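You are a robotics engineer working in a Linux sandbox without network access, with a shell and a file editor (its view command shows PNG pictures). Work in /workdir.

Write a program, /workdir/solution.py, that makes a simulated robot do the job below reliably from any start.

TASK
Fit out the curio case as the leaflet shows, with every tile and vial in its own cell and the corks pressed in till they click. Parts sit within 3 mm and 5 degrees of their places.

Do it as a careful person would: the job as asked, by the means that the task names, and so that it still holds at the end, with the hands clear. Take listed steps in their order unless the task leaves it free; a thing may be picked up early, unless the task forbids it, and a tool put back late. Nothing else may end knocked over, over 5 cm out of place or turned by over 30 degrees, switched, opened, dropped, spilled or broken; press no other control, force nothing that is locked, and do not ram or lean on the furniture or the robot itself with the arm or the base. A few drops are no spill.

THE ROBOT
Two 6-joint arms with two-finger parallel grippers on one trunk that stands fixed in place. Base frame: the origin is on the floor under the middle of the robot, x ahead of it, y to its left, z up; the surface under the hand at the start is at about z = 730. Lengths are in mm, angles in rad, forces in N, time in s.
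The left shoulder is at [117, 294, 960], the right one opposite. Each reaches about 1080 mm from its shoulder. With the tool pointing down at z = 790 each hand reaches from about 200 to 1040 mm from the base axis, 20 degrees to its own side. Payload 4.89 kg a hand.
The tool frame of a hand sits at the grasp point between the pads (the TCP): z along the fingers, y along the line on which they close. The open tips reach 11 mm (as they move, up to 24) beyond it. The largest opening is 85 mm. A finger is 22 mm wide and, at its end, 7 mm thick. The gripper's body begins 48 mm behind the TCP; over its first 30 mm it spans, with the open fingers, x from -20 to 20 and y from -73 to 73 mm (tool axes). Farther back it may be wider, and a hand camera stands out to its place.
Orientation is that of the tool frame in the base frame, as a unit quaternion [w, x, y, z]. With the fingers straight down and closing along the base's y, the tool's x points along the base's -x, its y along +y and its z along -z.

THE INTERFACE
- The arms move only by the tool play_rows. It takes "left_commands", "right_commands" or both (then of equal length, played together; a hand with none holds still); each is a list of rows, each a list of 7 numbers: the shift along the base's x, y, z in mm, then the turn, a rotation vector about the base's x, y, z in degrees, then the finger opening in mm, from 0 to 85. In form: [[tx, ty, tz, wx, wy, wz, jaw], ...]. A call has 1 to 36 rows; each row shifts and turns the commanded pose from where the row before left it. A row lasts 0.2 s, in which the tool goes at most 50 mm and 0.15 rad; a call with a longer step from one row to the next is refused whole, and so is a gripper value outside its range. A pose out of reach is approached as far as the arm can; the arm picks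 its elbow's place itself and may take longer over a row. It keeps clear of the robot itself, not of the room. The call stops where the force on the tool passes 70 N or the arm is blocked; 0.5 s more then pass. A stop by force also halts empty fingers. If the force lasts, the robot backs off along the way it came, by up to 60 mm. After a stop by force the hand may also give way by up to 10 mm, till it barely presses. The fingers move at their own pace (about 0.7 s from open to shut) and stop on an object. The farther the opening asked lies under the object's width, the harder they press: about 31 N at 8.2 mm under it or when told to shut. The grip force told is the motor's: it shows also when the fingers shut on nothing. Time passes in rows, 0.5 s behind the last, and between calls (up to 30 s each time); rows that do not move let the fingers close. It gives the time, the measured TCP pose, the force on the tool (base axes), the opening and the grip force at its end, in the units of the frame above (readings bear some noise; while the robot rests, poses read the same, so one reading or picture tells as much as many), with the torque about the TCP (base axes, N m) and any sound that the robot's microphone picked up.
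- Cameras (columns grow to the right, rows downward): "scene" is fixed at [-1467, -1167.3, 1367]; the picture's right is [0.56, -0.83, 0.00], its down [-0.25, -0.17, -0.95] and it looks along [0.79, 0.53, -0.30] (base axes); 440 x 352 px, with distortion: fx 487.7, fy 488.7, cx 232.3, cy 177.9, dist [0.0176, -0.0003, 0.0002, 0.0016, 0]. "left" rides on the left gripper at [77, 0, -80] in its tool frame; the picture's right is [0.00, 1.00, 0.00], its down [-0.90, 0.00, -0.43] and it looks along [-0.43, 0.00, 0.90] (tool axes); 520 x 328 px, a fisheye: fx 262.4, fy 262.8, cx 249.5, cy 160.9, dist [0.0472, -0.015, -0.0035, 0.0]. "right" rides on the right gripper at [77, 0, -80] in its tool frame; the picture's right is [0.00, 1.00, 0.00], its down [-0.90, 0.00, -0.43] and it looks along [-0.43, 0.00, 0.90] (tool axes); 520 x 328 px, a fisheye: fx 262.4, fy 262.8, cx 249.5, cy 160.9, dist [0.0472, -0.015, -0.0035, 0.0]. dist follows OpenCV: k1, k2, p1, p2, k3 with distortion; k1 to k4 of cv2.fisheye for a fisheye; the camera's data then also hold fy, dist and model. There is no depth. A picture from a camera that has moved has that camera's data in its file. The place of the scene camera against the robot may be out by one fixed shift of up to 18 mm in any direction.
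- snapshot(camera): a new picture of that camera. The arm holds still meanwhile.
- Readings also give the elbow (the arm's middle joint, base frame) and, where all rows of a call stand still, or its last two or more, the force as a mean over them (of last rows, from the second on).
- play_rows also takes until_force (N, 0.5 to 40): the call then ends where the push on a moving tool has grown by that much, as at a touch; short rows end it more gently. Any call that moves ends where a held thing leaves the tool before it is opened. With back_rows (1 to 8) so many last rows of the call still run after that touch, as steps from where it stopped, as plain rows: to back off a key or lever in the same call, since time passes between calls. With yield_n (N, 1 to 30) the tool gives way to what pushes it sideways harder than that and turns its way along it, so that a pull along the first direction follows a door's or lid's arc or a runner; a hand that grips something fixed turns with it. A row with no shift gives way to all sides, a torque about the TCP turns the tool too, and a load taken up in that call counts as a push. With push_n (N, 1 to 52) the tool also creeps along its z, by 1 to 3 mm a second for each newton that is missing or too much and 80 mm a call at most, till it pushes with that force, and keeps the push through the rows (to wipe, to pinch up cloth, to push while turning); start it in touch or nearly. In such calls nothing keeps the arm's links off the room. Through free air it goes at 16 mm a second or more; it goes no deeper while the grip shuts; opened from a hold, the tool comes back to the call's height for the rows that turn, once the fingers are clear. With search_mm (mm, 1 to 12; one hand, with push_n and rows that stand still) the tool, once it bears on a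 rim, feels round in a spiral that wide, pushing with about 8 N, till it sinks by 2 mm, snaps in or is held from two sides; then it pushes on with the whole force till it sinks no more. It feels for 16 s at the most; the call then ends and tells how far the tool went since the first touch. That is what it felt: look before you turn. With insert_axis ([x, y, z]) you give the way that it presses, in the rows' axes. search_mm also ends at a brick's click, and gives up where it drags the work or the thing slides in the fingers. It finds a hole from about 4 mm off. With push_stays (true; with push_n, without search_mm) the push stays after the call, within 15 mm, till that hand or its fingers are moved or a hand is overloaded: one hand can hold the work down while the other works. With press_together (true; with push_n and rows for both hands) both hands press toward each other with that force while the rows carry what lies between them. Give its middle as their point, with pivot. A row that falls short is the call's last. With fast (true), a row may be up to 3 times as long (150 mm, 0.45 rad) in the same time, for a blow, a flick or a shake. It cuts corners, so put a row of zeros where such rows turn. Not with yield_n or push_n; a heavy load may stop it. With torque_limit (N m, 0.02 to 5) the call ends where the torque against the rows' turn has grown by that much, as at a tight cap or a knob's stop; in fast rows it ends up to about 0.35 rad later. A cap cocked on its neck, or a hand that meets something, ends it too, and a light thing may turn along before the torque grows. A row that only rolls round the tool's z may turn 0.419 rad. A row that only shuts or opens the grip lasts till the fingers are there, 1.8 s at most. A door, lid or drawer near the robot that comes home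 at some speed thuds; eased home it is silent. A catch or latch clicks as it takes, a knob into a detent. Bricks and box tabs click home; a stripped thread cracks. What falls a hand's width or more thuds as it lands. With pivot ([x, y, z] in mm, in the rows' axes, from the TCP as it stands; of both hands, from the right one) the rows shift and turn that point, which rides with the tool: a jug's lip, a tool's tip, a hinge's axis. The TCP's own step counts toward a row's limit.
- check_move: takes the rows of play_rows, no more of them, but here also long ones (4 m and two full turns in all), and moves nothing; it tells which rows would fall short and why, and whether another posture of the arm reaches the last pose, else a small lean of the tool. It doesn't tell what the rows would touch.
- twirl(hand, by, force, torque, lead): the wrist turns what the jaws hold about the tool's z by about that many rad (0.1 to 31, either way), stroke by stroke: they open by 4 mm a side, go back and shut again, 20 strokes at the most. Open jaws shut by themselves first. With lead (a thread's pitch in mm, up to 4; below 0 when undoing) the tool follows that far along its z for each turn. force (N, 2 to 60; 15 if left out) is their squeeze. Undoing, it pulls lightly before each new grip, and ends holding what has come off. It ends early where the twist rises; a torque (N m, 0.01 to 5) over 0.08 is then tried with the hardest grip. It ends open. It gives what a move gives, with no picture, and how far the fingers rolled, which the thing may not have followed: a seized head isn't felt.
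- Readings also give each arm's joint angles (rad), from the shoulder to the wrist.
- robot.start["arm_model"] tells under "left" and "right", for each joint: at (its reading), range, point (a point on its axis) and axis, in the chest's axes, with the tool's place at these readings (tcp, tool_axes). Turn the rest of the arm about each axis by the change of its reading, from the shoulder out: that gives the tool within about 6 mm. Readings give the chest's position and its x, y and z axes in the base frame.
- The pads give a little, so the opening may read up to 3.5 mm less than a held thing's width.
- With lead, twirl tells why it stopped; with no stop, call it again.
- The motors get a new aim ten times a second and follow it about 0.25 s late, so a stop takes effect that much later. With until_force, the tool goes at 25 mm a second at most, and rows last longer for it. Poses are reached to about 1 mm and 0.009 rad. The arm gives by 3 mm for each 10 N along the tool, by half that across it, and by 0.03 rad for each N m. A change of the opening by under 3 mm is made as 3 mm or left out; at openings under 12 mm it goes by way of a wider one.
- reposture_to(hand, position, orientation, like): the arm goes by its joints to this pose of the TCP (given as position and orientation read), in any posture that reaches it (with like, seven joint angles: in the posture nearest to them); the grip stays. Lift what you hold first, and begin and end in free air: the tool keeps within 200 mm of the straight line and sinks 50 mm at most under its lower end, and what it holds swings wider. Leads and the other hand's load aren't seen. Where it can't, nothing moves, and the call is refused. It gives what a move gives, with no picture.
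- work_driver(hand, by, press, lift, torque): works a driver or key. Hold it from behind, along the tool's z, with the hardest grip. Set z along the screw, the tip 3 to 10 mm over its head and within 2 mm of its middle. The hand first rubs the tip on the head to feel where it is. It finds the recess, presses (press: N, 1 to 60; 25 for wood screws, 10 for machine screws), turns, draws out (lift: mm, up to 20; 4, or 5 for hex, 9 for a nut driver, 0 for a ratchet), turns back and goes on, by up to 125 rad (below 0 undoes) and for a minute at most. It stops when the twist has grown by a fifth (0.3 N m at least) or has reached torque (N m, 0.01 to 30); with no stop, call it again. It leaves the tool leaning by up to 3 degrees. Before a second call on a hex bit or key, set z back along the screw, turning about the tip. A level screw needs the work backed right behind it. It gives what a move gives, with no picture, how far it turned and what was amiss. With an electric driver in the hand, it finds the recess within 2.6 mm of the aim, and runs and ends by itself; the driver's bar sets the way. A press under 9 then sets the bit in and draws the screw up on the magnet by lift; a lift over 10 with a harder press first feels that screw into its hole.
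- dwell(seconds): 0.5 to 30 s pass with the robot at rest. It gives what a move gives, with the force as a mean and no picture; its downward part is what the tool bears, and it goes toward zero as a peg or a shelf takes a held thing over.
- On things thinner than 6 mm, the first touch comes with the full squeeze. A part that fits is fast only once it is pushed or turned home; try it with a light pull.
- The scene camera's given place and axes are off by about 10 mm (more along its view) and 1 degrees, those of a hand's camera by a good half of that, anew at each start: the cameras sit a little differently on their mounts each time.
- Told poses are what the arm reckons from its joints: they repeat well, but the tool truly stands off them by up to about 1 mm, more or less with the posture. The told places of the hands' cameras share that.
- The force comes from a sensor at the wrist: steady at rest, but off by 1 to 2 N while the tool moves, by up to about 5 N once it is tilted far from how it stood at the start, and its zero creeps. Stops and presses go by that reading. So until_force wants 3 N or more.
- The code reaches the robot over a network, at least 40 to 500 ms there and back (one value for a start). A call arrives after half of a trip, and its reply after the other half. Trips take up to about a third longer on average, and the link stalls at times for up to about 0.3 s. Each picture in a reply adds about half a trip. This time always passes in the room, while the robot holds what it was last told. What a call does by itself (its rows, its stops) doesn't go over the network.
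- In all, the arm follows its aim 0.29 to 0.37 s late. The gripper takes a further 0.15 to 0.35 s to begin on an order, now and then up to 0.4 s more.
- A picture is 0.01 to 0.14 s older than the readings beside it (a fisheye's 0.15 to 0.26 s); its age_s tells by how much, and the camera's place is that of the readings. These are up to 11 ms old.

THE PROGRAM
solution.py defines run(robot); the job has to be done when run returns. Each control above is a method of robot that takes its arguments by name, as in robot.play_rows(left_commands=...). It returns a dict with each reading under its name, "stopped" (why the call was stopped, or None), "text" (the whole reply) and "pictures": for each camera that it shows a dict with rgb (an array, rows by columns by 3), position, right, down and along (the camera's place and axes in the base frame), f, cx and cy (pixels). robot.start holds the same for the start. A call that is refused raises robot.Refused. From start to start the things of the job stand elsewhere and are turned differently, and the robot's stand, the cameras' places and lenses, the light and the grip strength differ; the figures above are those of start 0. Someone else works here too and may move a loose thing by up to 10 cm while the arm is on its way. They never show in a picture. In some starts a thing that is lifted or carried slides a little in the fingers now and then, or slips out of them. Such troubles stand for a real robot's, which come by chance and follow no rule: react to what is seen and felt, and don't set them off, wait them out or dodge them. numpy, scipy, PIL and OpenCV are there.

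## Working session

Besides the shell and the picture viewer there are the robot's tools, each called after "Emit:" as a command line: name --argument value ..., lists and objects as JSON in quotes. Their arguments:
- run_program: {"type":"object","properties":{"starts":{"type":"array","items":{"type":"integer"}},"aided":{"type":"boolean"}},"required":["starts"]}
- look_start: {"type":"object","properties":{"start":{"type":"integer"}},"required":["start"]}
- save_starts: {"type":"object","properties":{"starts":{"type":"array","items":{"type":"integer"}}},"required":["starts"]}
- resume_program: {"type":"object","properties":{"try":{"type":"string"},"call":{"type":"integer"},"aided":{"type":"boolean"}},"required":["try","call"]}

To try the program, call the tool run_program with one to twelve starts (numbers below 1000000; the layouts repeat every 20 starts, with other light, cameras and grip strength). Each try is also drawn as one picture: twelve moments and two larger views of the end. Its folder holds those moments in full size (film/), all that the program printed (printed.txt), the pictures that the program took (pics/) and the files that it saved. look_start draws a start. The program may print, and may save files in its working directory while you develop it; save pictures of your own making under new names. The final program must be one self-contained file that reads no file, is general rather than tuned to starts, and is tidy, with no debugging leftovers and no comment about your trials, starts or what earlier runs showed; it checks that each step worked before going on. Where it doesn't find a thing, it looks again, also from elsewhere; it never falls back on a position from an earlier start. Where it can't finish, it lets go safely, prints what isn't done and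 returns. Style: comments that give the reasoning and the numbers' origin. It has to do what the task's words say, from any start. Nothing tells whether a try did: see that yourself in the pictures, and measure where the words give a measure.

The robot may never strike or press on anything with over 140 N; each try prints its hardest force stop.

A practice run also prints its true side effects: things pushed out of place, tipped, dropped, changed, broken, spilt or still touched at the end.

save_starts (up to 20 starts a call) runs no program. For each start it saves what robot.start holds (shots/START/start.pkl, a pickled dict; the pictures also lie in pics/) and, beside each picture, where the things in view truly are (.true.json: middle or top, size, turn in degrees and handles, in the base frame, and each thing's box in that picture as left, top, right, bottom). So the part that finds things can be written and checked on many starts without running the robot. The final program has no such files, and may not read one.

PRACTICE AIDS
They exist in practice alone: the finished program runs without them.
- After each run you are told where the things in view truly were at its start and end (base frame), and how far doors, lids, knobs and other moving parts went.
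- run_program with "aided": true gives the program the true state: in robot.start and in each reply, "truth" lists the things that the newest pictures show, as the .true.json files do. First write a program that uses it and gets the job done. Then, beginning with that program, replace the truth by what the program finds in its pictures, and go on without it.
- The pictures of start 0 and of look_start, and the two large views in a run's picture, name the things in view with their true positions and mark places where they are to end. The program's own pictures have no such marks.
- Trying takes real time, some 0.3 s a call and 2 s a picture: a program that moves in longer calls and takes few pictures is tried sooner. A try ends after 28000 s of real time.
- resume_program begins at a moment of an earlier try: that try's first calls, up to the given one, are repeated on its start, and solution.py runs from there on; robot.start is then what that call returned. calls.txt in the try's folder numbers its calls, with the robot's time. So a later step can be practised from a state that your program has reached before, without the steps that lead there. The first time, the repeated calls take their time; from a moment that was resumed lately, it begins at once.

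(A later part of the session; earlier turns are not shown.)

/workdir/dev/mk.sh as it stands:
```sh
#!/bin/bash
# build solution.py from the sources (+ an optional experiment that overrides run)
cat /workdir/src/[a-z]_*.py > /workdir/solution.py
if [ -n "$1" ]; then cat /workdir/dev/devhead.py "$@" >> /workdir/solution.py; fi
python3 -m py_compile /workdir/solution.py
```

```bash
cd /workdir; sed -n 300,560p src/j_job.py; cat dev/devhead.py dev/x0.py dev/x6.py dev/p1.py dev/sh.sh
```

```text
        if share > part.doubt * part.least_share and self.is_it(part, view, frame):
            # From close by, a divider's ends are out of the picture.
            lengthwise = local(was, frame[:3, 3])[0] if close and isinstance(part, Divider) else 0
            part.frame = frame @ pose((-lengthwise, 0, 0))
        elif not part.confirmed:
            self.find_moved(part)
            part.confirmed = distance(was[:3, 3], part.frame[:3, 3]) < 3
            raise Trouble("it did not look to be where it had been seen")
        if isinstance(part, Tile) and not close:
            part.portrait = part.likeness(view, part.frame)
            part.viewpoint = np.linalg.inv(part.frame) @ self.hand.aim

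    def grasp(self, part, grip):
        hand = self.hand
        hand.jaw, part.pressed, hand.heard = grip.opening, False, ""
        hand.travel(part.frame @ grip.tool @ pose(-75 * UP), self.clear_z)
        for back in (38, 30):
            if not part.fallen:
                self.sight(part, close=back == 30)
            hand.go(part.frame @ grip.tool @ pose(-back * UP))
        part.confirmed = False
        if hand.touch(part.frame @ grip.tool, 5):
            # Round a fallen part the fingertips may well meet what it lies on.
            near = part.fallen and distance(hand.at, (part.frame @ grip.tool)[:3, 3]) < 8
            hand.go(hand.aim @ pose((-1 if near else -30) * UP))
            if not near:
                part.missed(grip)
                raise Trouble("the fingers met something")
        hand.set_jaw(0)
        # The jaws bring the part into their middle, and a flat one into line with them.
        self.grip, self.held = grip, np.linalg.inv(hand.tool) @ part.frame
        self.held[1, 3] = np.linalg.inv(grip.tool)[1, 3]
        if isinstance(part, Divider):
            self.held[:3, :3] = grip.tool[:3, :3].T
        if not self.holds():
            self.release()
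            part.missed(grip)
            raise Trouble("the fingers did not shut on it")

    def holds(self):
        return self.grip is not None and self.grip.widths[0] < self.hand.gap < self.grip.widths[1]

    def carry_to(self, part, frame):
        """Lift the held part 12 mm above all else, take it over that frame and lower it there.
        At 50 mm a second, what slips has too little way on it to topple when it lands."""
        hand, bench = self.hand, self.bench
        start = hand.aim @ self.held
        above = max(box[0][2, 3] + box[3] for box in bench.boxes(part)) + 12
        lifted = [moved(end, max(0, above - carry(end, part.corners())[:, 2].min()) * UP) @ np.linalg.inv(self.held)
                  for end in (start, frame)]
        hand.go(lifted[0], speed=15)
        way = [] if isinstance(part, Divider) else bench.route(part, start[:3, 3], frame[:3, 3])
        offsets = np.linspace(lifted[0][:3, 3] - start[:3, 3], lifted[1][:3, 3] - frame[:3, 3], len(way))
        offsets[:, 2] = max(end[2, 3] for end in lifted) - bench.ground
        hand.swing_to(lifted[1], [point + offset for point, offset in zip(way, offsets)], speed=10)
        hand.go(frame @ np.linalg.inv(self.held), speed=15)

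    def release(self):
        self.grip = None
        self.hand.set_jaw(self.hand.gap + 8)
        self.hand.go(self.hand.aim @ pose(-30 * UP))

    def set_down(self, part, frame):
        self.carry_to(part, moved(frame, HOVER * UP))
        self.hand.touch(moved(self.hand.aim, -(HOVER + 15) * UP), 4)
        part.frame = frame
        self.release()

    def end_grips(self, part, frame):
        """The other hand's pose to take a divider at that frame by the faces of its last 22 mm, and
        the pose that then holds it upright; and the divider's frame there."""
        middle = carry(frame, part.centre * UP)
        away = outward(self.helper, middle)
        yaw = away + wrap(bearing(frame[:3, 0]) - away, 180)
        upright = flat_pose(*(middle - part.centre * UP), bearing(frame[:3, 0]))
        holding = pose(middle - (part.half - 22 + tip_length(DIVIDER_T)) * heading(yaw), tool_axes(yaw, 90))
        return frame @ np.linalg.inv(upright) @ holding, holding, upright

    def turn_up(self, part, frame):
        """Have the other hand roll the held divider upright, take it back from above, and put it in."""
        hand, helper = self.hand, self.helper
        self.carry_to(part, frame)
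        taking, holding, upright = self.end_grips(part, hand.tool @ self.held)
        try:
            helper.jaw = 30.0
            helper.swing_to(holding @ pose(-90 * UP))
            helper.go(taking @ pose(-90 * UP), taking @ pose(-40 * UP))
            if helper.touch(taking, 6):
                raise Trouble("the other hand ran into it")
            helper.set_jaw(0)
            if not 1.5 < helper.gap < 6:
                raise Trouble("the other hand did not get hold of it")
            part.frame = upright
            self.release()
            hand.go(hand.aim @ pose(-45 * UP))
            helper.go(holding)
            self.grasp(part, max((grip for grip in part.grips() if grip.cost == 0 and grip.tool[2, 2] < -0.9),
                                 key=lambda grip: (upright @ grip.tool)[:3, 0] @ holding[:3, 2]))
        finally:
            helper.set_jaw(30)
            helper.go(helper.aim @ pose(-90 * UP), holding @ pose(-90 * UP))
            park(helper)
        self.put_in(part, min((move.goal for move in self.seat_moves(part, self.grip, [])),
                              key=lambda goal: self.strain(goal @ self.grip.tool)))

    def insert(self, part, seat):
        hand, bench = self.hand, self.bench
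        self.carry_to(part, seat @ pose((part.depth + HOVER) * UP))
        for tries_left in (2, 1, 0):
            # Measured anew from here, the case is free of this posture's share of the arm's error.
            view = hand.look()
            case, _ = fit_outline([view], bench.case, lambda *_: [(case_outline(self.sockets), None)],
                                  (1, 1, 0, 0, 0, 0.1), (2, 1.2))
            if isinstance(part, Tile):
                # A knob with facets turns in the closing fingers, and the tile's near edge shows it.
                held = hand.tool @ self.held
                seen, share = fit_outline([view], slide_outline(view, held, part.outlines, 4, 12), part.outlines,
                                          (1, 1, 3, 0, 0, 12), (2, 1.2))
                if share > 0.35:
                    self.held = self.held @ flat_pose(0, 0, 0, wrap(bearing(seen[:3, 0]) - bearing(held[:3, 0])))
            load = Load(hand, part, self.held, case @ np.linalg.inv(bench.case) @ seat)
            try:
                if isinstance(part, Divider):
                    return seat_divider(load, case)
                return seat_tile(load) if isinstance(part, Tile) else seat_round(load)
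            except Trouble:
                # A divider finds its place in the fingers by touch; anything else is taken anew.
                if not (isinstance(part, Divider) and self.holds() and tries_left):
                    raise
                self.held = load.held
                hand.go(moved(hand.aim, (HOVER - load.offset()[2]) * UP), speed=4)

    def press(self, part):
        """Feel with the fingertips that a part is as low as it should be; push a cork till it clicks."""
        hand = self.hand
        hand.set_jaw(0)
        top = pose(carry(part.frame, (part.blocks[0][2] + tip_length(0)) * UP), hand.aim[:3, :3])
        hand.go(moved(top, 22 * UP))
        hand.touch(moved(top, -6 * UP), 8 if isinstance(part, Divider) else 4)
        proud = hand.at[2] - top[2, 3]
        if not -3 < proud < (7 if isinstance(part, Cork) else 1.5):
            raise Trouble("it does not sit in its place")
        for force in (30, 45) if isinstance(part, Cork) else ():
            if "snap" not in hand.heard:
                hand.play([np.zeros(6)] * 10, push_n=force)
        if isinstance(part, Cork) and "snap" not in hand.heard:
            raise Trouble("it did not click")

    def advance(self, part):
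        """One try to bring a part home or, failing that, to where it is easier to take."""
        hand, bench = self.hand, self.bench
        if part.fallen and not (isinstance(part, Tile) and self.lies_in_cell(part)):
            self.find_fallen(part)
        seat = part.seat_taken(bench.case) if part.fallen and not part.pressed else None
        if seat is None:
            return self.make(part, self.choose_move)
        # It has fallen into its seat.
        part.frame, part.pressed = seat, True
        if not isinstance(part, Tile):
            yaw = bench.facing + (wrap(bearing(seat[:3, 0]) - bench.facing, 180) if part.swing else 0)
            hand.travel(pose((*seat[:2, 3], self.clear_z), tool_axes(yaw)), self.clear_z)
            self.press(part)
        part.done = True

    def set_aside(self, part):
        self.make(part, partial(self.choose_move, aside=True))

    def make(self, part, choose):
        if not part.swing and not part.fallen:
            part.frame = flat_pose(*part.frame[:3, 3], self.bench.facing)
        move = choose(part)
        self.grasp(part, move.grip)
        move.finish(part, move.goal)

    def put_in(self, part, goal):
        seat = moved(goal, -part.short_by * UP)
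        self.insert(part, seat)
        part.frame, part.fallen = seat, True
        self.release()
        if not isinstance(part, Tile):
            self.press(part)
        elif not self.lies_in_cell(part):
            raise Trouble("it does not look to lie flat in its cell")
        part.done = True

    def lies_in_cell(self, tile):
        """Whether a tile that was let go or lost over its cell lies in it. The walls then hide its
        sides, by which a search would know it; so it is compared with its portrait."""
        seat = min(tile.seats(self.bench.case), key=lambda seat: angle_between(seat, tile.frame))
        if tile.portrait is None or distance(seat[:2, 3], tile.frame[:2, 3]) > PITCH \
                or not self.hand.reaches(seat @ tile.viewpoint):
            return False
        self.hand.travel(seat @ tile.viewpoint, self.clear_z - 25)
        if not tile.as_portrayed(self.hand.look(), seat):
            return False
        tile.frame = seat
        return True

    def let_go(self, part):
        """After trouble: set a part down if it is still held, else note where it was lost."""
        hand = self.hand
        with suppress(Trouble):
            hand.play([np.zeros(6)] * 2)
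            if self.holds():
                hand.go(moved(hand.aim, 25 * UP), speed=4)
                spot, axes = self.open_spots(part)[0][0], (hand.tool @ self.held)[:3, :3]
                if isinstance(part, Divider):
                    axes = turn(0, 0, wrap(bearing(spot[:3, 0]) - bearing(axes[:, 0]), 180)) @ axes
                part.fallen = True
                self.set_down(part, pose(spot[:3, 3] - (part.corners() @ axes[2]).min() * UP, axes))
        with suppress(Trouble):
            if self.holds():
                hand.touch(moved(hand.aim, -120 * UP), 4)
        if self.grip is not None:
            frame = hand.tool @ self.held
            part.frame, part.fallen = moved(frame, (self.bench.ground - frame[2, 3]) * UP), True
            with suppress(Trouble):
                self.release()

    def attempt(self, step, part):
        """Gives whether a step has worked; if not, the hand is left empty."""
        try:
            step(part)
            return True
        except Lost:
            raise
        except Trouble as trouble:
            print(f"{part.name}: {trouble}")
            self.let_go(part)
            return False

    def work(self):
        self.prepare()
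        for part in self.bench.parts:
            for _ in range(16):
                self.attempt(self.advance, part)
                if part.done:
                    break
            else:
                raise Trouble(f"{part.name} could not be put in")


def cell_name(cell):
    row, column = divmod(CELLS.index(cell), 4)
    return f"row {row + 1}, column {4 - column}"


def run(robot):
    job = Job(robot)
    try:
        job.work()
        print("The case is fitted out.")
    except (Trouble, robot.Refused) as trouble:
        left = ", ".join(part.name for part in job.bench.parts if not part.done) if job.bench else ""
        print(f"Stopped: {trouble}. Not done: {left or 'everything'}.")
    for hand in job.hands:
        with suppress(Trouble, robot.Refused):
            hand.rise(TABLE_Z + 200)

import pickle, sys, builtins, traceback
np.set_printoptions(suppress=True,precision=2,linewidth=200)
U=np.array([1,1,0])/2**.5; V=np.array([1,-1,0])/2**.5
def W(u,v,z): return u*U+v*V+z*UP
def uvz(p): p=np.asarray(p); return np.stack([p@U,p@V,p[...,2]],-1)
def desc(F): return f"{uvz(F[:3,3])} yaw {bearing(F[:3,0]):.2f} tilt {np.degrees(np.arccos(np.clip(F[2,2],-1,1))):.2f}"
LOG=[]; CUR=[None]; TAG=['']; JOB=[None]; TRACE=open('trace.txt','w')
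def note(*a): builtins.print(*a,file=TRACE,flush=True)
def print(*a): builtins.print(str(a[0])[:700 if 'Traceback' in a[0] or 'File' in a[0] else 130],*a[1:]); note('!!',*a)
def caller():
    f=sys._getframe(2); names=[]
    while f:
        n=f.f_code.co_name
        if n not in ('play','go','touch','trace','travel','swing_to','rise','set_jaw','look','wrapped','look_at','lower','<listcomp>'): names.append(n)
        f=f.f_back
    return names[0]
def look(self):
    rep=self.robot.snapshot(camera=self.side); p=dict(rep['pictures'][self.side]); job=JOB[0]
    p.update(tcp=self.at.copy(),R=self.tool[:3,:3].copy(),gap=self.gap,tag=caller(),m=self.mount_error.copy(),truth=rep.get('truth'),t=self.reply['t'])
    if job is not None and CUR[0] is not None:
        part=CUR[0]
        p.update(part=part.name,kind=type(part).__name__,frame=part.frame,seat=part.seat,case=job.bench.case,held=job.held,fallen=part.fallen,paint=part.paint,idx=job.bench.parts.index(part),frames=[q.frame for q in job.bench.parts])
    LOG.append(p); note(f"   look {len(LOG)-1} {p['tag']}")
    return self.view_of(rep)
Hand.look=look
_play=Hand.play
def play(self,steps,**o):
    out=_play(self,steps,**o); r=self.reply; c=caller()
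    if o or out or r.get('heard') or not np.any(steps) or c.startswith('seat'):
        note(f"   {r['t']:6.1f} {self.side[0]} {c:12s} uvz{uvz(self.at)} gap {self.gap:.1f} F{np.array([self.force@U,self.force@V,self.force[2]]).round(1)} {' '.join(f'{k[:5]}={v}' for k,v in o.items())} {("HIT" if "as much as was asked" in out else out[:120]) if out else ""} {r.get('heard') or ''}")
        if 'push_n' in o: note('      ',r['text'][:600].replace('\n',' | '))
    return out
Hand.play=play
_put=Job.advance
def advance(self,part):
    CUR[0]=part; note('==',part.name); return _put(self,part)
Job.advance=advance
_lr=Job.look_round
def lr(self,part,spot,radius):
    f,s=_lr(self,part,spot,radius); t=[x for x in self.hand.reply.get('truth') or [] if type(part).__name__.lower() in x['name']]
    note(f"   located {desc(f)} mid {uvz(carry(f,part.centre*UP))} score {s:.2f}"); return f,s
Job.look_round=lr
_init=Job.__init__
def init(self,robot): _init(self,robot); JOB[0]=self
Job.__init__=init
_fit=Part.fit
def fit(self,view,frame):
    f,s=_fit(self,view,frame)
    if sys._getframe(1).f_code.co_name not in('<listcomp>','sightings'): note(f"   fit {desc(f)} share {s:.2f}")
    return f,s
Part.fit=fit
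_cg=Job.choose_move
def cg(self,part,aside=False):
    import time; t=time.process_time(); m=_cg(self,part,aside); g,goal=m.grip,m.goal; a,b=part.frame@g.tool,goal@g.tool
    note(f"   grip cost {g.cost} w{g.widths[1]:.0f}+{g.opening-g.widths[1]:.0f} lean {tilt_of(-a[:3,2]):.0f}>{tilt_of(-b[:3,2]):.0f} cam {bearing(-a[:3,0]):.0f}>{bearing(-b[:3,0]):.0f} {m.finish.__name__[:3]}{' ASIDE '+part.name if aside else ''} {desc(goal)} {time.process_time()-t:.1f}s")
    return m
Job.choose_move=cg
def dump(**k): pickle.dump(dict(pics=LOG,**k),open('log.pkl','wb'))
_run=run
def run(robot):
    try: _run(robot)
    except Exception: print(traceback.format_exc()[-700:])
    finally:
        j=JOB[0]; b=getattr(j,'bench',None); dump(case=b and b.case,sockets=getattr(j,'sockets',None),bench=b and {**vars(b),'parts':[(type(q).__name__,vars(q)) for q in b.parts]})

# recovery test: the whole job, with drops injected by opening the fingers
ARM={'rows':None}; SEEN=set(); RNG=[None]
_play2=Hand.play
def play2(self,steps,**o):
    job=JOB[0]
    if ARM['rows'] is not None and job.grip is not None and self is job.hand and self.jaw==0:
        if ARM['rows']<len(steps):
            n=0 if o else ARM['rows']; ARM['rows']=None; steps=list(steps)
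            rows=[[*map(float,s),0.0] for s in steps[:n]]
            high=self.at[2]+sum(s[2] for s in steps[:n])>job.bench.ground+95
            if ARM['tilt'] and high:
                ax=self.tool[:3,ARM['axis']]*ARM['tilt']/8; rows+=[[0,0,3,*map(float,ax),0.0]]*8
            for i in range(0,len(rows),30): self.read(self.robot.play_rows(right_commands=rows[i:i+30]))
            self.read(self.robot.play_rows(right_commands=[[*map(float,s*(1,1,0,0,0,0)*(not o)),self.gap+12] for s in (steps[n:]+[np.zeros(6)]*8)[:8]]))
            self.aim=self.tool.copy(); note('>> injected drop',uvz(self.at),ARM['tilt']*high)
            _play2(self,[np.r_[0,0,8.,0,0,0]]*4); _play2(self,[np.zeros(6)]*5)
            raise Trouble('INJECTED')
        ARM['rows']-=len(steps)
    return _play2(self,steps,**o)
Hand.play=play2
_adv=Job.advance
def adv(self,part):
    if RNG[0] is None: RNG[0]=np.random.default_rng(int(self.hands[0].joint_zero[0]*1000+self.hands[1].joint_zero[1]*10000)%100000+SEED)
    rng=RNG[0]; ARM['rows']=None; i=self.bench.parts.index(part)
    if i>=LAST: raise Lost('end of test')
    if part not in SEEN:
        SEEN.add(part); kind=type(part).__name__
        if rng.random()<P[kind]:
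            d=distance(part.frame[:3,3],(self.bench.case@part.seat)[:3,3])
            ARM.update(rows=int(5+rng.uniform(0,1)*(d/10+(45 if kind=='Divider' else 14))),tilt=rng.choice(TILTS),axis=0 if kind=='Divider' else 1)
    return _adv(self,part)
Job.advance=adv
SEED=0; LAST=20; TILTS=[0,0,28,-35]; P=dict(Divider=.6,Tile=.35,Vial=.6,Cork=.6)
P.update(Divider=0,Tile=.4,Vial=.7,Cork=.7)
#!/bin/bash
./sm.sh $1 | sed -E 's/score 0\./s/' | sed -E -e 's/ yaw [-0-9.]+//g' -e 's/located \[[^]]*\]/loc/' -e 's/\.[0-9]+( |\])/\1/g' -e 's/ grip cost/ g/' -e 's/the (tile|vial|cork) for row /\1 /' -e 's/, column /,/' -e 's/ [0-9.]+s$//' | grep -v "press\|set_down\|^!!.*INJ" | tr '\n' '|' | sed 's/|==/\n==/g'; echo
```

```bash
cd /workdir/dev; ./mk.sh x0.py; cat sm.sh tr.sh ev.sh; ls /workdir
```

```text
#!/bin/bash
# summary of a run's trace
sed -e 's/  */ /g' /workdir/runs/$1/trace.txt | grep -E -- "^==|^!!|^>>|located|grip cost|turn_up|set_down|press|${2:-XXXX}" | grep -v "push_n\|sound" | awk -v all="${3:-0}" '/^==/{if(bad||all)printf "%s",buf; buf=""; bad=0} {buf=buf $0 "\n"} /^!!|located|^>>/{bad=1} END{if(bad||all)printf "%s",buf}' | cut -c1-140
#!/bin/bash
# tr.sh run from-pattern [max lines]
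sed -e 's/stopped in row [0-9]* (right hand): the force on the tool changed.*/HIT/' -e 's/  */ /g' -e '/^Traceback/,$d' /workdir/runs/$1/trace.txt | awk -v p="$2" 'index($0,p){f=1} f' | head -${3:-60} | cut -c1-170
#!/bin/bash
# ev.sh run pattern before after
sed -e 's/  */ /g' -e '/^!! Traceback/,$d' /workdir/runs/$1/trace.txt | grep -m${5:-1} -B${3:-6} -A${4:-4} -- "$2" | cut -c1-150
__pycache__
dev
montage.py
pics
runs
shots
solution.py
src
start0
truths.txt
```

Emit:
run_program --starts '[16,19,17,11]'

```text
start 16: the program ran to its end; ended at 1298 s after 600 calls; force stops 0; side effects: none; picture: runs/028_start16/film.png
truly, at the start (base frame, mm): short divider middle [554.0, -521.0, 751.0], turned -135.0 degrees; short divider middle [580.0, -547.0, 751.0], turned -135.0 degrees; short divider middle [606.0, -573.0, 751.0], turned -135.0 degrees; long divider middle [632.0, -599.0, 751.0], turned -135.0 degrees; long divider middle [659.0, -626.0, 751.0], turned -135.0 degrees; cream reel tile middle [940.0, -56.0, 762.0], turned -128.0 degrees; red die tile middle [948.0, -290.0, 758.0], turned -133.0 degrees; black cog tile middle [884.0, -113.0, 758.0], turned -138.0 degrees; blue knob tile middle [1001.0, -116.0, 762.0], turned -130.0 degrees; yellow marble tile middle [827.0, -169.0, 762.0], turned -135.0 degrees; purple thimble tile middle [944.0, -173.0, 760.0], turned -140.0 degrees; green acorn tile middle [1061.0, -176.0, 764.0], turned -132.0 degrees; orange compass tile middle [888.0, -229.0, 757.0], turned -137.0 degrees; teal bead tile middle [1004.0, -233.0, 761.0], turned -129.0 degrees; red pigment vial middle [523.0, -452.0, 767.0], turned -135.0 degrees; blue pigment vial middle [481.0, -495.0, 767.0], turned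 -135.0 degrees
truly, at the end (base frame, mm): short divider middle [736.0, -403.0, 755.0], turned 135.0 degrees; short divider middle [771.0, -367.0, 755.0], turned 135.0 degrees; short divider middle [807.0, -331.0, 755.0], turned 135.0 degrees; long divider middle [789.0, -385.0, 755.0], turned -135.0 degrees; long divider middle [753.0, -349.0, 755.0], turned -135.0 degrees; cream reel tile middle [789.0, -420.0, 766.0], turned -135.0 degrees; red die tile middle [754.0, -455.0, 762.0], turned -135.0 degrees; black cog tile middle [824.0, -314.0, 762.0], turned -136.0 degrees; blue knob tile middle [789.0, -349.0, 766.0], turned -135.0 degrees; yellow marble tile middle [754.0, -384.0, 766.0], turned -135.0 degrees; purple thimble tile middle [789.0, -279.0, 764.0], turned -135.0 degrees; green acorn tile middle [753.0, -314.0, 768.0], turned -135.0 degrees; orange compass tile middle [718.0, -350.0, 761.0], turned -134.0 degrees; teal bead tile middle [682.0, -384.0, 765.0], turned -135.0 degrees; red pigment vial middle [860.0, -349.0, 771.0], turned -135.0 degrees; blue pigment vial middle [825.0, -384.0, 771.0], turned -135.0 degrees
the tile for row 2, column 2: it did not go into its cell
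The case is fitted out.

start 19: the program ran to its end; ended at 1387 s after 611 calls; force stops 0; side effects: none; picture: runs/028_start19/film.png
truly, at the start (base frame, mm): short divider middle [554.0, -521.0, 751.0], turned -135.0 degrees; short divider middle [580.0, -547.0, 751.0], turned -135.0 degrees; short divider middle [606.0, -573.0, 751.0], turned -135.0 degrees; long divider middle [632.0, -599.0, 751.0], turned -135.0 degrees; long divider middle [659.0, -626.0, 751.0], turned -135.0 degrees; cream reel tile middle [940.0, -56.0, 762.0], turned -128.0 degrees; red die tile middle [948.0, -290.0, 758.0], turned -133.0 degrees; black cog tile middle [884.0, -113.0, 758.0], turned -138.0 degrees; blue knob tile middle [1001.0, -116.0, 762.0], turned -130.0 degrees; yellow marble tile middle [827.0, -169.0, 762.0], turned -135.0 degrees; purple thimble tile middle [944.0, -173.0, 760.0], turned -140.0 degrees; green acorn tile middle [1061.0, -176.0, 764.0], turned -132.0 degrees; orange compass tile middle [888.0, -229.0, 757.0], turned -137.0 degrees; teal bead tile middle [1004.0, -233.0, 761.0], turned -129.0 degrees; red pigment vial middle [523.0, -452.0, 767.0], turned -135.0 degrees; blue pigment vial middle [481.0, -495.0, 767.0], turned -135.0 degrees
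truly, at the end (base frame, mm): short divider middle [736.0, -403.0, 755.0], turned 135.0 degrees; short divider middle [772.0, -367.0, 755.0], turned 135.0 degrees; short divider middle [807.0, -332.0, 755.0], turned 135.0 degrees; long divider middle [754.0, -350.0, 755.0], turned -135.0 degrees; long divider middle [789.0, -385.0, 755.0], turned -135.0 degrees; cream reel tile middle [790.0, -421.0, 766.0], turned -135.0 degrees; red die tile middle [755.0, -455.0, 762.0], turned -136.0 degrees; black cog tile middle [825.0, -315.0, 762.0], turned -135.0 degrees; blue knob tile middle [789.0, -349.0, 766.0], turned -136.0 degrees; yellow marble tile middle [754.0, -386.0, 766.0], turned -135.0 degrees; purple thimble tile middle [789.0, -279.0, 764.0], turned -135.0 degrees; green acorn tile middle [754.0, -315.0, 768.0], turned -135.0 degrees; orange compass tile middle [718.0, -349.0, 761.0], turned -135.0 degrees; teal bead tile middle [683.0, -385.0, 765.0], turned -135.0 degrees; red pigment vial middle [860.0, -350.0, 771.0], turned -135.0 degrees; blue pigment vial middle [825.0, -385.0, 771.0], turned -135.0 degrees
the tile for row 2, column 2: it did not go into its cell
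the tile for row 3, column 1: it did not look to be where it had been seen
The case is fitted out.

start 17: the program ran to its end; ended at 1534 s after 713 calls; force stops 0; side effects: none; picture: runs/028_start17/film.png
truly, at the start (base frame, mm): short divider middle [554.0, -521.0, 751.0], turned -135.0 degrees; short divider middle [580.0, -547.0, 751.0], turned -135.0 degrees; short divider middle [606.0, -573.0, 751.0], turned -135.0 degrees; long divider middle [632.0, -599.0, 751.0], turned -135.0 degrees; long divider middle [659.0, -626.0, 751.0], turned -135.0 degrees; cream reel tile middle [940.0, -56.0, 762.0], turned -128.0 degrees; red die tile middle [948.0, -290.0, 758.0], turned -133.0 degrees; black cog tile middle [884.0, -113.0, 758.0], turned -138.0 degrees; blue knob tile middle [1001.0, -116.0, 762.0], turned -130.0 degrees; yellow marble tile middle [827.0, -169.0, 762.0], turned -135.0 degrees; purple thimble tile middle [944.0, -173.0, 760.0], turned -140.0 degrees; green acorn tile middle [1061.0, -176.0, 764.0], turned -132.0 degrees; orange compass tile middle [888.0, -229.0, 757.0], turned -137.0 degrees; teal bead tile middle [1004.0, -233.0, 761.0], turned -129.0 degrees; red pigment vial middle [523.0, -452.0, 767.0], turned -135.0 degrees; blue pigment vial middle [481.0, -495.0, 767.0], turned -135.0 degrees
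truly, at the end (base frame, mm): short divider middle [736.0, -402.0, 755.0], turned 135.0 degrees; short divider middle [807.0, -332.0, 755.0], turned 135.0 degrees; short divider middle [771.0, -368.0, 755.0], turned 135.0 degrees; long divider middle [789.0, -385.0, 755.0], turned -135.0 degrees; long divider middle [754.0, -349.0, 755.0], turned -135.0 degrees; cream reel tile middle [789.0, -420.0, 766.0], turned -135.0 degrees; red die tile middle [753.0, -456.0, 762.0], turned -135.0 degrees; black cog tile middle [824.0, -314.0, 762.0], turned -135.0 degrees; blue knob tile middle [789.0, -349.0, 766.0], turned -136.0 degrees; yellow marble tile middle [754.0, -385.0, 766.0], turned -135.0 degrees; purple thimble tile middle [789.0, -278.0, 764.0], turned -135.0 degrees; green acorn tile middle [753.0, -315.0, 768.0], turned -134.0 degrees; orange compass tile middle [718.0, -349.0, 761.0], turned -136.0 degrees; teal bead tile middle [684.0, -384.0, 765.0], turned -135.0 degrees; red pigment vial middle [860.0, -350.0, 771.0], turned -135.0 degrees; blue pigment vial middle [825.0, -385.0, 771.0], turned -129.0 degrees
the tile for row 2, column 2: it did not go into its cell
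the cork for row 2, column 4: it slipped out of the fingers
the cork for row 1, column 2: it did not go into its hole
The case is fitted out.

start 11: the program ran to its end; ended at 1452 s after 610 calls; force stops 0; side effects: none; picture: runs/028_start11/film.png
truly, at the start (base frame, mm): short divider middle [554.0, -521.0, 751.0], turned -135.0 degrees; short divider middle [580.0, -547.0, 751.0], turned -135.0 degrees; short divider middle [606.0, -573.0, 751.0], turned -135.0 degrees; long divider middle [632.0, -599.0, 751.0], turned -135.0 degrees; long divider middle [659.0, -626.0, 751.0], turned -135.0 degrees; cream reel tile middle [940.0, -56.0, 762.0], turned -128.0 degrees; red die tile middle [948.0, -290.0, 758.0], turned -133.0 degrees; black cog tile middle [884.0, -113.0, 758.0], turned -138.0 degrees; blue knob tile middle [1001.0, -116.0, 762.0], turned -130.0 degrees; yellow marble tile middle [827.0, -169.0, 762.0], turned -135.0 degrees; purple thimble tile middle [944.0, -173.0, 760.0], turned -140.0 degrees; green acorn tile middle [1061.0, -176.0, 764.0], turned -132.0 degrees; orange compass tile middle [888.0, -229.0, 757.0], turned -137.0 degrees; teal bead tile middle [1004.0, -233.0, 761.0], turned -129.0 degrees; red pigment vial middle [523.0, -452.0, 767.0], turned -135.0 degrees; blue pigment vial middle [481.0, -495.0, 767.0], turned -135.0 degrees
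truly, at the end (base frame, mm): short divider middle [807.0, -332.0, 755.0], turned 135.0 degrees; short divider middle [771.0, -368.0, 755.0], turned 135.0 degrees; short divider middle [736.0, -403.0, 755.0], turned 135.0 degrees; long divider middle [789.0, -386.0, 755.0], turned -135.0 degrees; long divider middle [754.0, -350.0, 755.0], turned -135.0 degrees; cream reel tile middle [790.0, -421.0, 766.0], turned -135.0 degrees; red die tile middle [754.0, -457.0, 762.0], turned -134.0 degrees; black cog tile middle [824.0, -315.0, 762.0], turned -134.0 degrees; blue knob tile middle [789.0, -350.0, 766.0], turned -135.0 degrees; yellow marble tile middle [754.0, -386.0, 766.0], turned -135.0 degrees; purple thimble tile middle [789.0, -280.0, 764.0], turned -135.0 degrees; green acorn tile middle [753.0, -315.0, 768.0], turned -135.0 degrees; orange compass tile middle [719.0, -350.0, 761.0], turned -135.0 degrees; teal bead tile middle [684.0, -385.0, 765.0], turned -135.0 degrees; red pigment vial middle [860.0, -350.0, 771.0], turned -135.0 degrees; blue pigment vial middle [825.0, -385.0, 771.0], turned -135.0 degrees
the tile for row 2, column 3: it did not look to be where it had been seen
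the tile for row 2, column 2: it did not go into its cell
The case is fitted out.
```

```bash
cd /workdir/dev; for s in 16 19 17 11; do echo "#### $s"; ./tr.sh 028_start$s "== the tile for row 2, column 2" 42; done
```

```text
#### 16
== the tile for row 2, column 2
 grip cost 0 w33+12 lean 30>20 cam -130>-135 set [459.33 702.32 744.49] yaw -44.57 tilt 10.00 1.0s
 look 41 sight
 fit [625.87 788.24 740.67] yaw -39.86 tilt 0.00 share 0.69
 look 42 sight
 fit [625.63 788.4 740.67] yaw -39.90 tilt 0.00 share 0.65
 580.6 r grasp uvz[618.65 790.19 785. ] gap 44.6 F[-0.1 1. -0.2] until=5 
 583.1 r grasp uvz[618.58 790.26 785. ] gap 25.6 F[-0.2 1. 0.3] 
 594.9 r set_down uvz[460.54 703.36 788.8 ] gap 25.6 F[-0.1 0.2 1.1] until=4 HIT 
 597.5 r release uvz[460.54 703.36 788.9 ] gap 33.8 F[-0.2 0.3 0.4] 
== the tile for row 2, column 2
 grip cost 0 w33+12 lean 10>0 cam -45>-45 put [311.01 803.58 744.67] yaw -44.57 tilt 0.00 0.7s
 look 43 sight
 fit [460.58 702.13 744.27] yaw -48.61 tilt 10.00 share 0.67
 look 44 sight
 fit [460.55 701.95 744.27] yaw -47.66 tilt 10.00 share 0.50
 612.9 r grasp uvz[469.52 701.31 789.7 ] gap 45.4 F[ 0.3 0.3 -0.1] until=5 
 615.7 r grasp uvz[468.67 701.87 790.2 ] gap 26.6 F[-0.1 0.6 0.1] 
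 look 45 insert
 626.0 r seat_tile uvz[311.41 803.84 833.1 ] gap 26.6 F[ 0.1 0.9 -0.4] 
 628.1 r seat_tile uvz[311.69 803.7 816.7 ] gap 26.6 F[-0.4 -0.1 -0.8] until=4 HIT 
 629.4 r seat_tile uvz[311.2 802.92 820.7 ] gap 26.6 F[ 0.1 0.7 -0.5] 
 630.7 r seat_tile uvz[312.05 804.9 820.8 ] gap 26.6 F[-0.2 0.4 -0.9] 
 632.4 r seat_tile uvz[312.68 804.97 813.4 ] gap 25.9 F[-0.7 0.3 0.9] until=4 HIT 
 633.7 r seat_tile uvz[312.4 804.12 817.3 ] gap 25.9 F[-0.6 0.6 -0.9] 
 635.0 r seat_tile uvz[309.71 801.58 816.9 ] gap 25.9 F[-0.3 0.7 -0.8] 
 636.5 r seat_tile uvz[310.14 801.29 811.4 ] gap 25.9 F[ 1.2 0.2 -0.6] until=4 HIT 
 637.8 r seat_tile uvz[309.92 802.92 816. ] gap 25.9 F[-0.4 0.1 -0.9] 
 639.1 r seat_tile uvz[309.85 805.25 815.8 ] gap 25.9 F[ 0.1 0.2 -1.1] 
 640.5 r seat_tile uvz[310.28 804.83 811.5 ] gap 25.6 F[0.7 0.1 0.5] until=4 HIT 
 641.8 r seat_tile uvz[309.29 805.39 815.3 ] gap 25.6 F[-0. 0.7 -0.6] 
 643.1 r seat_tile uvz[312.4 802.85 815.1 ] gap 25.6 F[-0.6 0.8 -0.6] 
 644.5 r seat_tile uvz[311.83 802.57 811.3 ] gap 25.6 F[-0.4 0.7 -0.4] until=4 HIT 
 645.8 r seat_tile uvz[312.82 802.14 815.8 ] gap 25.6 F[-0.1 0.6 -1.1] 
 647.1 r seat_tile uvz[311.69 805.25 815.5 ] gap 25.6 F[ 0.2 0.5 -0.9] 
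 648.5 r seat_tile uvz[311.41 805.39 810.9 ] gap 25.6 F[0. 0. 0.4] until=4 HIT 
 649.8 r seat_tile uvz[311.62 805.32 815.7 ] gap 25.6 F[ 0. 0. -0.7] 
 651.1 r seat_tile uvz[311.9 801.51 815.2 ] gap 25.6 F[ 0.1 0.5 -0.7] 
 652.5 r seat_tile uvz[311.34 801.65 810.3 ] gap 25.6 F[-0.8 1.2 0.9] until=4 HIT 
 653.9 r seat_tile uvz[311.69 801.72 816.1 ] gap 25.6 F[-0. 0.3 -0.7] 
 655.2 r seat_tile uvz[313.46 803.2 815.8 ] gap 25.6 F[ 0.1 0.3 -0.4] 
 656.5 r seat_tile uvz[312.97 803.27 812.1 ] gap 25.6 F[-1.6 0.9 0. ] until=4 HIT 
#### 19
== the tile for row 2, column 2
 grip cost 0 w33+12 lean 30>20 cam -129>-135 set [462.06 689.29 744.39] yaw -44.89 tilt 10.00 1.0s
 look 41 sight
 fit [625.15 790.23 740.57] yaw -39.83 tilt 0.00 share 0.62
 look 42 sight
 fit [625.15 790.77 740.57] yaw -39.90 tilt 0.00 share 0.70
 608.7 r grasp uvz[617.66 792.45 784.5 ] gap 45.6 F[-0.8 0.7 -0.1] until=5 
 611.3 r grasp uvz[617.73 792.53 784.7 ] gap 25.5 F[-0.5 0.7 0.2] 
 623.7 r set_down uvz[462.66 688.93 788.9 ] gap 25.5 F[-0.1 1.1 1.5] until=4 HIT 
 626.3 r release uvz[462.59 688.86 788.9 ] gap 33.8 F[-0.5 0.8 0.5] 
== the tile for row 2, column 2
 grip cost 0 w33+12 lean 10>0 cam -45>-45 put [310.34 805.18 744.57] yaw -44.89 tilt 0.00 0.6s
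 look 43 sight
 fit [463.54 688.4 744.13] yaw -48.96 tilt 10.00 share 0.70
 look 44 sight
 fit [463.57 688.38 744.12] yaw -48.64 tilt 10.00 share 0.56
 642.6 r grasp uvz[471.78 687.87 790.2 ] gap 45.2 F[-0. -0.3 1.6] until=5 
 645.2 r grasp uvz[471.71 687.94 790.7 ] gap 27.0 F[ 0.2 -0.1 1.8] 
 look 45 insert
 656.6 r seat_tile uvz[310.42 804.55 834. ] gap 27.0 F[-0.1 0. 0.7] 
 659.4 r seat_tile uvz[310.49 804.19 811.4 ] gap 27.0 F[-0.5 -0.4 2.2] until=4 HIT 
 660.8 r seat_tile uvz[310.63 805.18 815.7 ] gap 27.0 F[-0.1 -0.6 0.2] 
 662.3 r seat_tile uvz[312.05 806.31 815.6 ] gap 27.0 F[-0.7 -1.3 0.7] 
 663.6 r seat_tile uvz[312.19 806.03 812.8 ] gap 27.0 F[-0.2 -0.4 2. ] until=4 HIT 
 665.1 r seat_tile uvz[312.12 805.96 817.2 ] gap 27.0 F[-0.5 0.2 0. ] 
 666.5 r seat_tile uvz[308.93 804.19 816.6 ] gap 27.0 F[-0.1 0.5 0.4] 
 668.0 r seat_tile uvz[309.36 804.05 812.1 ] gap 27.0 F[0. 0. 1.4] until=4 HIT 
 669.4 r seat_tile uvz[309.43 804.12 815.9 ] gap 27.0 F[-0.2 0.2 0.2] 
 670.8 r seat_tile uvz[310.28 805.96 815.8 ] gap 27.0 F[-0.3 -1.1 0.4] 
 672.3 r seat_tile uvz[310.49 805.89 812.6 ] gap 27.0 F[-0.2 -0.5 1.4] until=4 HIT 
 673.7 r seat_tile uvz[309.36 806.31 816.4 ] gap 27.0 F[ 0. -0.8 0.1] 
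 675.2 r seat_tile uvz[311.69 803.84 816.4 ] gap 27.0 F[-0.3 0.4 0.6] 
 676.7 r seat_tile uvz[311.69 803.7 812.3 ] gap 27.0 F[-0.3 -0.1 0.1] until=4 HIT 
 678.1 r seat_tile uvz[311.83 803.84 816.4 ] gap 27.0 F[-0. 0.2 0.4] 
 679.5 r seat_tile uvz[311.27 805.82 816.9 ] gap 27.0 F[ 0.9 -2.3 1.9] 
 681.0 r seat_tile uvz[310.42 805.96 813. ] gap 27.0 F[-0.3 -1.1 2.6] until=4 HIT 
 682.5 r seat_tile uvz[311.13 807.37 816.4 ] gap 27.0 F[-0. -0.4 0.2] 
 683.9 r seat_tile uvz[311.41 803.7 817.1 ] gap 27.0 F[-0.2 0.6 0.2] 
 685.3 r seat_tile uvz[311.48 803.77 813.7 ] gap 26.2 F[-0.4 0.3 1.6] until=4 HIT 
 686.7 r seat_tile uvz[310.28 803.13 817.8 ] gap 26.2 F[-0.2 0.2 0.2] 
 688.1 r seat_tile uvz[311.98 804.4 817.7 ] gap 26.2 F[-0.3 0.1 0.1] 
 689.6 r seat_tile uvz[312.12 804.55 813.6 ] gap 26.2 F[-0.3 0.3 1.1] until=4 HIT 
#### 17
== the tile for row 2, column 2
 grip cost 0 w33+12 lean 30>20 cam -131>-135 set [463.93 679.66 744.89] yaw -45.31 tilt 10.00 0.9s
 look 41 sight
 fit [625.28 789.37 741.07] yaw -40.05 tilt 0.00 share 0.73
 look 42 sight
 fit [625.04 789.82 741.07] yaw -40.26 tilt 0.00 share 0.61
 568.7 r grasp uvz[616.74 790.55 784.5 ] gap 44.6 F[-1.1 -0.1 0.1] until=5 
 571.1 r grasp uvz[616.6 790.55 784.9 ] gap 25.6 F[-1.2 0.3 0.3] 
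 583.0 r set_down uvz[462.94 679.6 789.1 ] gap 25.6 F[ 0.1 -0.3 0.3] until=4 HIT 
 585.4 r release uvz[462.87 679.67 789.1 ] gap 34.6 F[-0.2 -0.3 -0.1] 
== the tile for row 2, column 2
 grip cost 0 w33+12 lean 10>0 cam -45>-45 put [310.5 804.85 745.07] yaw -45.31 tilt 0.00 0.7s
 look 43 sight
 fit [464.94 678.64 744.71] yaw -48.26 tilt 10.00 share 0.59
 look 44 sight
 fit [465.09 678.94 744.69] yaw -49.63 tilt 10.00 share 0.62
 600.5 r grasp uvz[473.41 679.18 790.2 ] gap 45.4 F[ 0.3 -0.6 -0.3] until=5 
 603.0 r grasp uvz[473.9 679.11 790.4 ] gap 26.6 F[ 0.7 -0.4 0.5] 
 look 45 insert
 613.5 r seat_tile uvz[310.99 804.26 833.7 ] gap 26.6 F[ 0.2 0.1 -0.6] 
 616.1 r seat_tile uvz[311.06 804.05 810.8 ] gap 26.6 F[ 0.4 -0.8 0. ] until=4 HIT 
 617.4 r seat_tile uvz[310.7 804.83 816. ] gap 26.6 F[ 0.4 -0.7 -1.1] 
 618.6 r seat_tile uvz[311.98 805.39 815.6 ] gap 26.6 F[-0.2 -1.2 -1.1] 
 619.9 r seat_tile uvz[312.19 805.75 812.1 ] gap 26.6 F[ 0.2 -1.1 0.4] until=4 HIT 
 621.2 r seat_tile uvz[312.05 805.47 816.1 ] gap 26.6 F[ 0.8 -0.6 -0.7] 
 622.4 r seat_tile uvz[309.01 803.27 815.9 ] gap 26.6 F[ 0.8 0.2 -0.7] 
 623.8 r seat_tile uvz[309.22 803.49 811.3 ] gap 26.6 F[ 0.8 -0.5 -0.9] until=4 HIT 
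 625.0 r seat_tile uvz[310.07 803.06 816.4 ] gap 26.6 F[ 0.2 -0.4 -1.2] 
 626.3 r seat_tile uvz[309.57 804.97 816.4 ] gap 26.6 F[ 0.6 -1.5 0.5] 
 627.7 r seat_tile uvz[309.5 805.04 811.5 ] gap 26.6 F[ 0.4 -0.9 0.6] until=4 HIT 
 628.9 r seat_tile uvz[310.07 805.89 815.4 ] gap 26.6 F[ 0.6 -0.7 -0.8] 
 630.2 r seat_tile uvz[311.76 803.2 815.2 ] gap 26.6 F[ 0.1 0.1 -1. ] 
 631.4 r seat_tile uvz[311.9 803.49 811.7 ] gap 26.6 F[ 0.5 -0.4 -0.9] until=4 HIT 
 632.7 r seat_tile uvz[311.76 803.34 816.9 ] gap 26.6 F[ 0.8 -0.2 -1.1] 
 634.0 r seat_tile uvz[311.06 806.17 816.4 ] gap 26.3 F[ 1. -1.8 0.4] 
 635.2 r seat_tile uvz[310.63 805.61 812.3 ] gap 26.3 F[ 0.6 -1.3 0.7] until=4 HIT 
 636.5 r seat_tile uvz[311.2 807.02 816.3 ] gap 26.3 F[ 0.1 -0.6 -1. ] 
 637.8 r seat_tile uvz[311.06 803.2 815.8 ] gap 26.3 F[ 0.7 0. -0.6] 
 639.0 r seat_tile uvz[310.99 803.56 813. ] gap 26.3 F[ 0.2 -0.2 0.3] until=4 HIT 
 640.3 r seat_tile uvz[310.91 802.35 817.1 ] gap 26.3 F[ 0.7 -0.3 -1.2] 
 641.5 r seat_tile uvz[312.4 803.98 816.7 ] gap 26.3 F[ 0.7 -0.4 -0.6] 
 642.9 r seat_tile uvz[312.33 803.77 812.4 ] gap 26.3 F[ 0.5 -0.2 -0.6] until=4 HIT 
#### 11
== the tile for row 2, column 2
 grip cost 0 w33+12 lean 30>20 cam -130>-135 set [458.71 707.23 744.99] yaw -44.92 tilt 10.00 1.1s
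 look 44 sight
 fit [625.92 790.24 741.17] yaw -39.65 tilt 0.00 share 0.69
 look 45 sight
 fit [625.66 790.78 741.17] yaw -40.17 tilt 0.00 share 0.68
 652.8 r grasp uvz[618.51 792.31 785.3 ] gap 44.8 F[-0.5 2.3 0.5] until=5 
 655.7 r grasp uvz[618.65 791.89 785.6 ] gap 25.6 F[-0.4 2.3 0.4] 
 668.3 r set_down uvz[459.27 707.6 789.3 ] gap 25.6 F[-0.6 2.2 1.2] until=4 HIT 
 671.0 r release uvz[459.27 707.6 789.3 ] gap 34.4 F[-0.8 1.8 0.6] 
== the tile for row 2, column 2
 grip cost 0 w33+12 lean 10>0 cam -45>-45 put [311.12 805.55 745.17] yaw -44.92 tilt 0.00 0.6s
 look 46 sight
 fit [460.39 707.3 744.69] yaw -48.20 tilt 10.00 share 0.53
 look 47 sight
 fit [460.22 707.31 744.72] yaw -48.74 tilt 10.00 share 0.48
 688.8 r grasp uvz[468.46 707.32 790.1 ] gap 45.2 F[ 0.7 -0.8 0.6] until=5 
 691.7 r grasp uvz[468.46 707.18 790.3 ] gap 26.8 F[ 0.6 -1.1 0.8] 
 look 48 insert
 703.2 r seat_tile uvz[311.34 805.18 833.1 ] gap 26.8 F[ 0.3 -0.4 -0. ] 
 706.0 r seat_tile uvz[311.76 804.9 811.1 ] gap 26.8 F[ 0.2 -0.5 0.7] until=4 HIT 
 707.5 r seat_tile uvz[311.34 805.75 815.3 ] gap 26.8 F[-0.1 -0.5 -1. ] 
 709.0 r seat_tile uvz[312.26 806.53 815.6 ] gap 26.8 F[-0.2 -1.3 -0. ] 
 710.5 r seat_tile uvz[312.05 806.17 812.1 ] gap 26.8 F[ 0.1 -1.7 0.7] until=4 HIT 
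 712.1 r seat_tile uvz[313.32 806.31 816.1 ] gap 26.8 F[ 0.4 -0.7 -0.6] 
 713.6 r seat_tile uvz[310.28 804.83 815.8 ] gap 26.8 F[ 0.3 -0.1 -0.4] 
 715.3 r seat_tile uvz[310.49 804.33 811.7 ] gap 26.8 F[ 0.2 -0.1 -0.3] until=4 HIT 
 716.8 r seat_tile uvz[310.63 804.33 815.2 ] gap 26.8 F[ 0.1 -0.1 -0.7] 
 718.3 r seat_tile uvz[310.56 805.68 816.5 ] gap 26.8 F[ 0.7 -2. 0.4] 
 719.7 r seat_tile uvz[310.14 806.24 815.3 ] gap 26.8 F[ 0.1 -0.4 0.1] until=4 HIT 
 721.2 r seat_tile uvz[311.27 806.1 819.8 ] gap 26.8 F[ 0.2 -0.2 -0.6] 
 722.8 r seat_tile uvz[312.75 804.33 819.3 ] gap 26.8 F[ 0.3 0.2 -0.6] 
 724.5 r seat_tile uvz[313.11 804.55 812.2 ] gap 26.8 F[ 0.1 -0.1 -0.2] until=4 HIT 
 726.1 r seat_tile uvz[313.04 803.63 815.9 ] gap 26.8 F[-0. 0.2 -0.5] 
 727.6 r seat_tile uvz[311.62 807.02 816.3 ] gap 26.8 F[ 0.6 -0.4 -0.5] 
 729.0 r seat_tile uvz[311.55 806.81 815.2 ] gap 26.4 F[ 0.6 0.5 -0.5] until=4 HIT 
 730.7 r seat_tile uvz[311.69 806.95 819.6 ] gap 26.4 F[ 0.5 -0. -0.6] 
 732.2 r seat_tile uvz[311.41 802.85 819.4 ] gap 26.4 F[ 0.2 0.3 -0.5] 
 734.0 r seat_tile uvz[311.83 802.71 811.9 ] gap 26.0 F[ 0.2 -0.4 0.3] until=4 HIT 
 735.5 r seat_tile uvz[311.27 803.84 816.1 ] gap 26.0 F[-0. -0.3 -0.6] 
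 737.0 r seat_tile uvz[313.32 805.04 815.9 ] gap 26.0 F[ 0.2 -0.3 -0.5] 
 738.6 r seat_tile uvz[312.75 805.32 812.5 ] gap 26.0 F[-1. 0.3 0.4] until=4 HIT 
```

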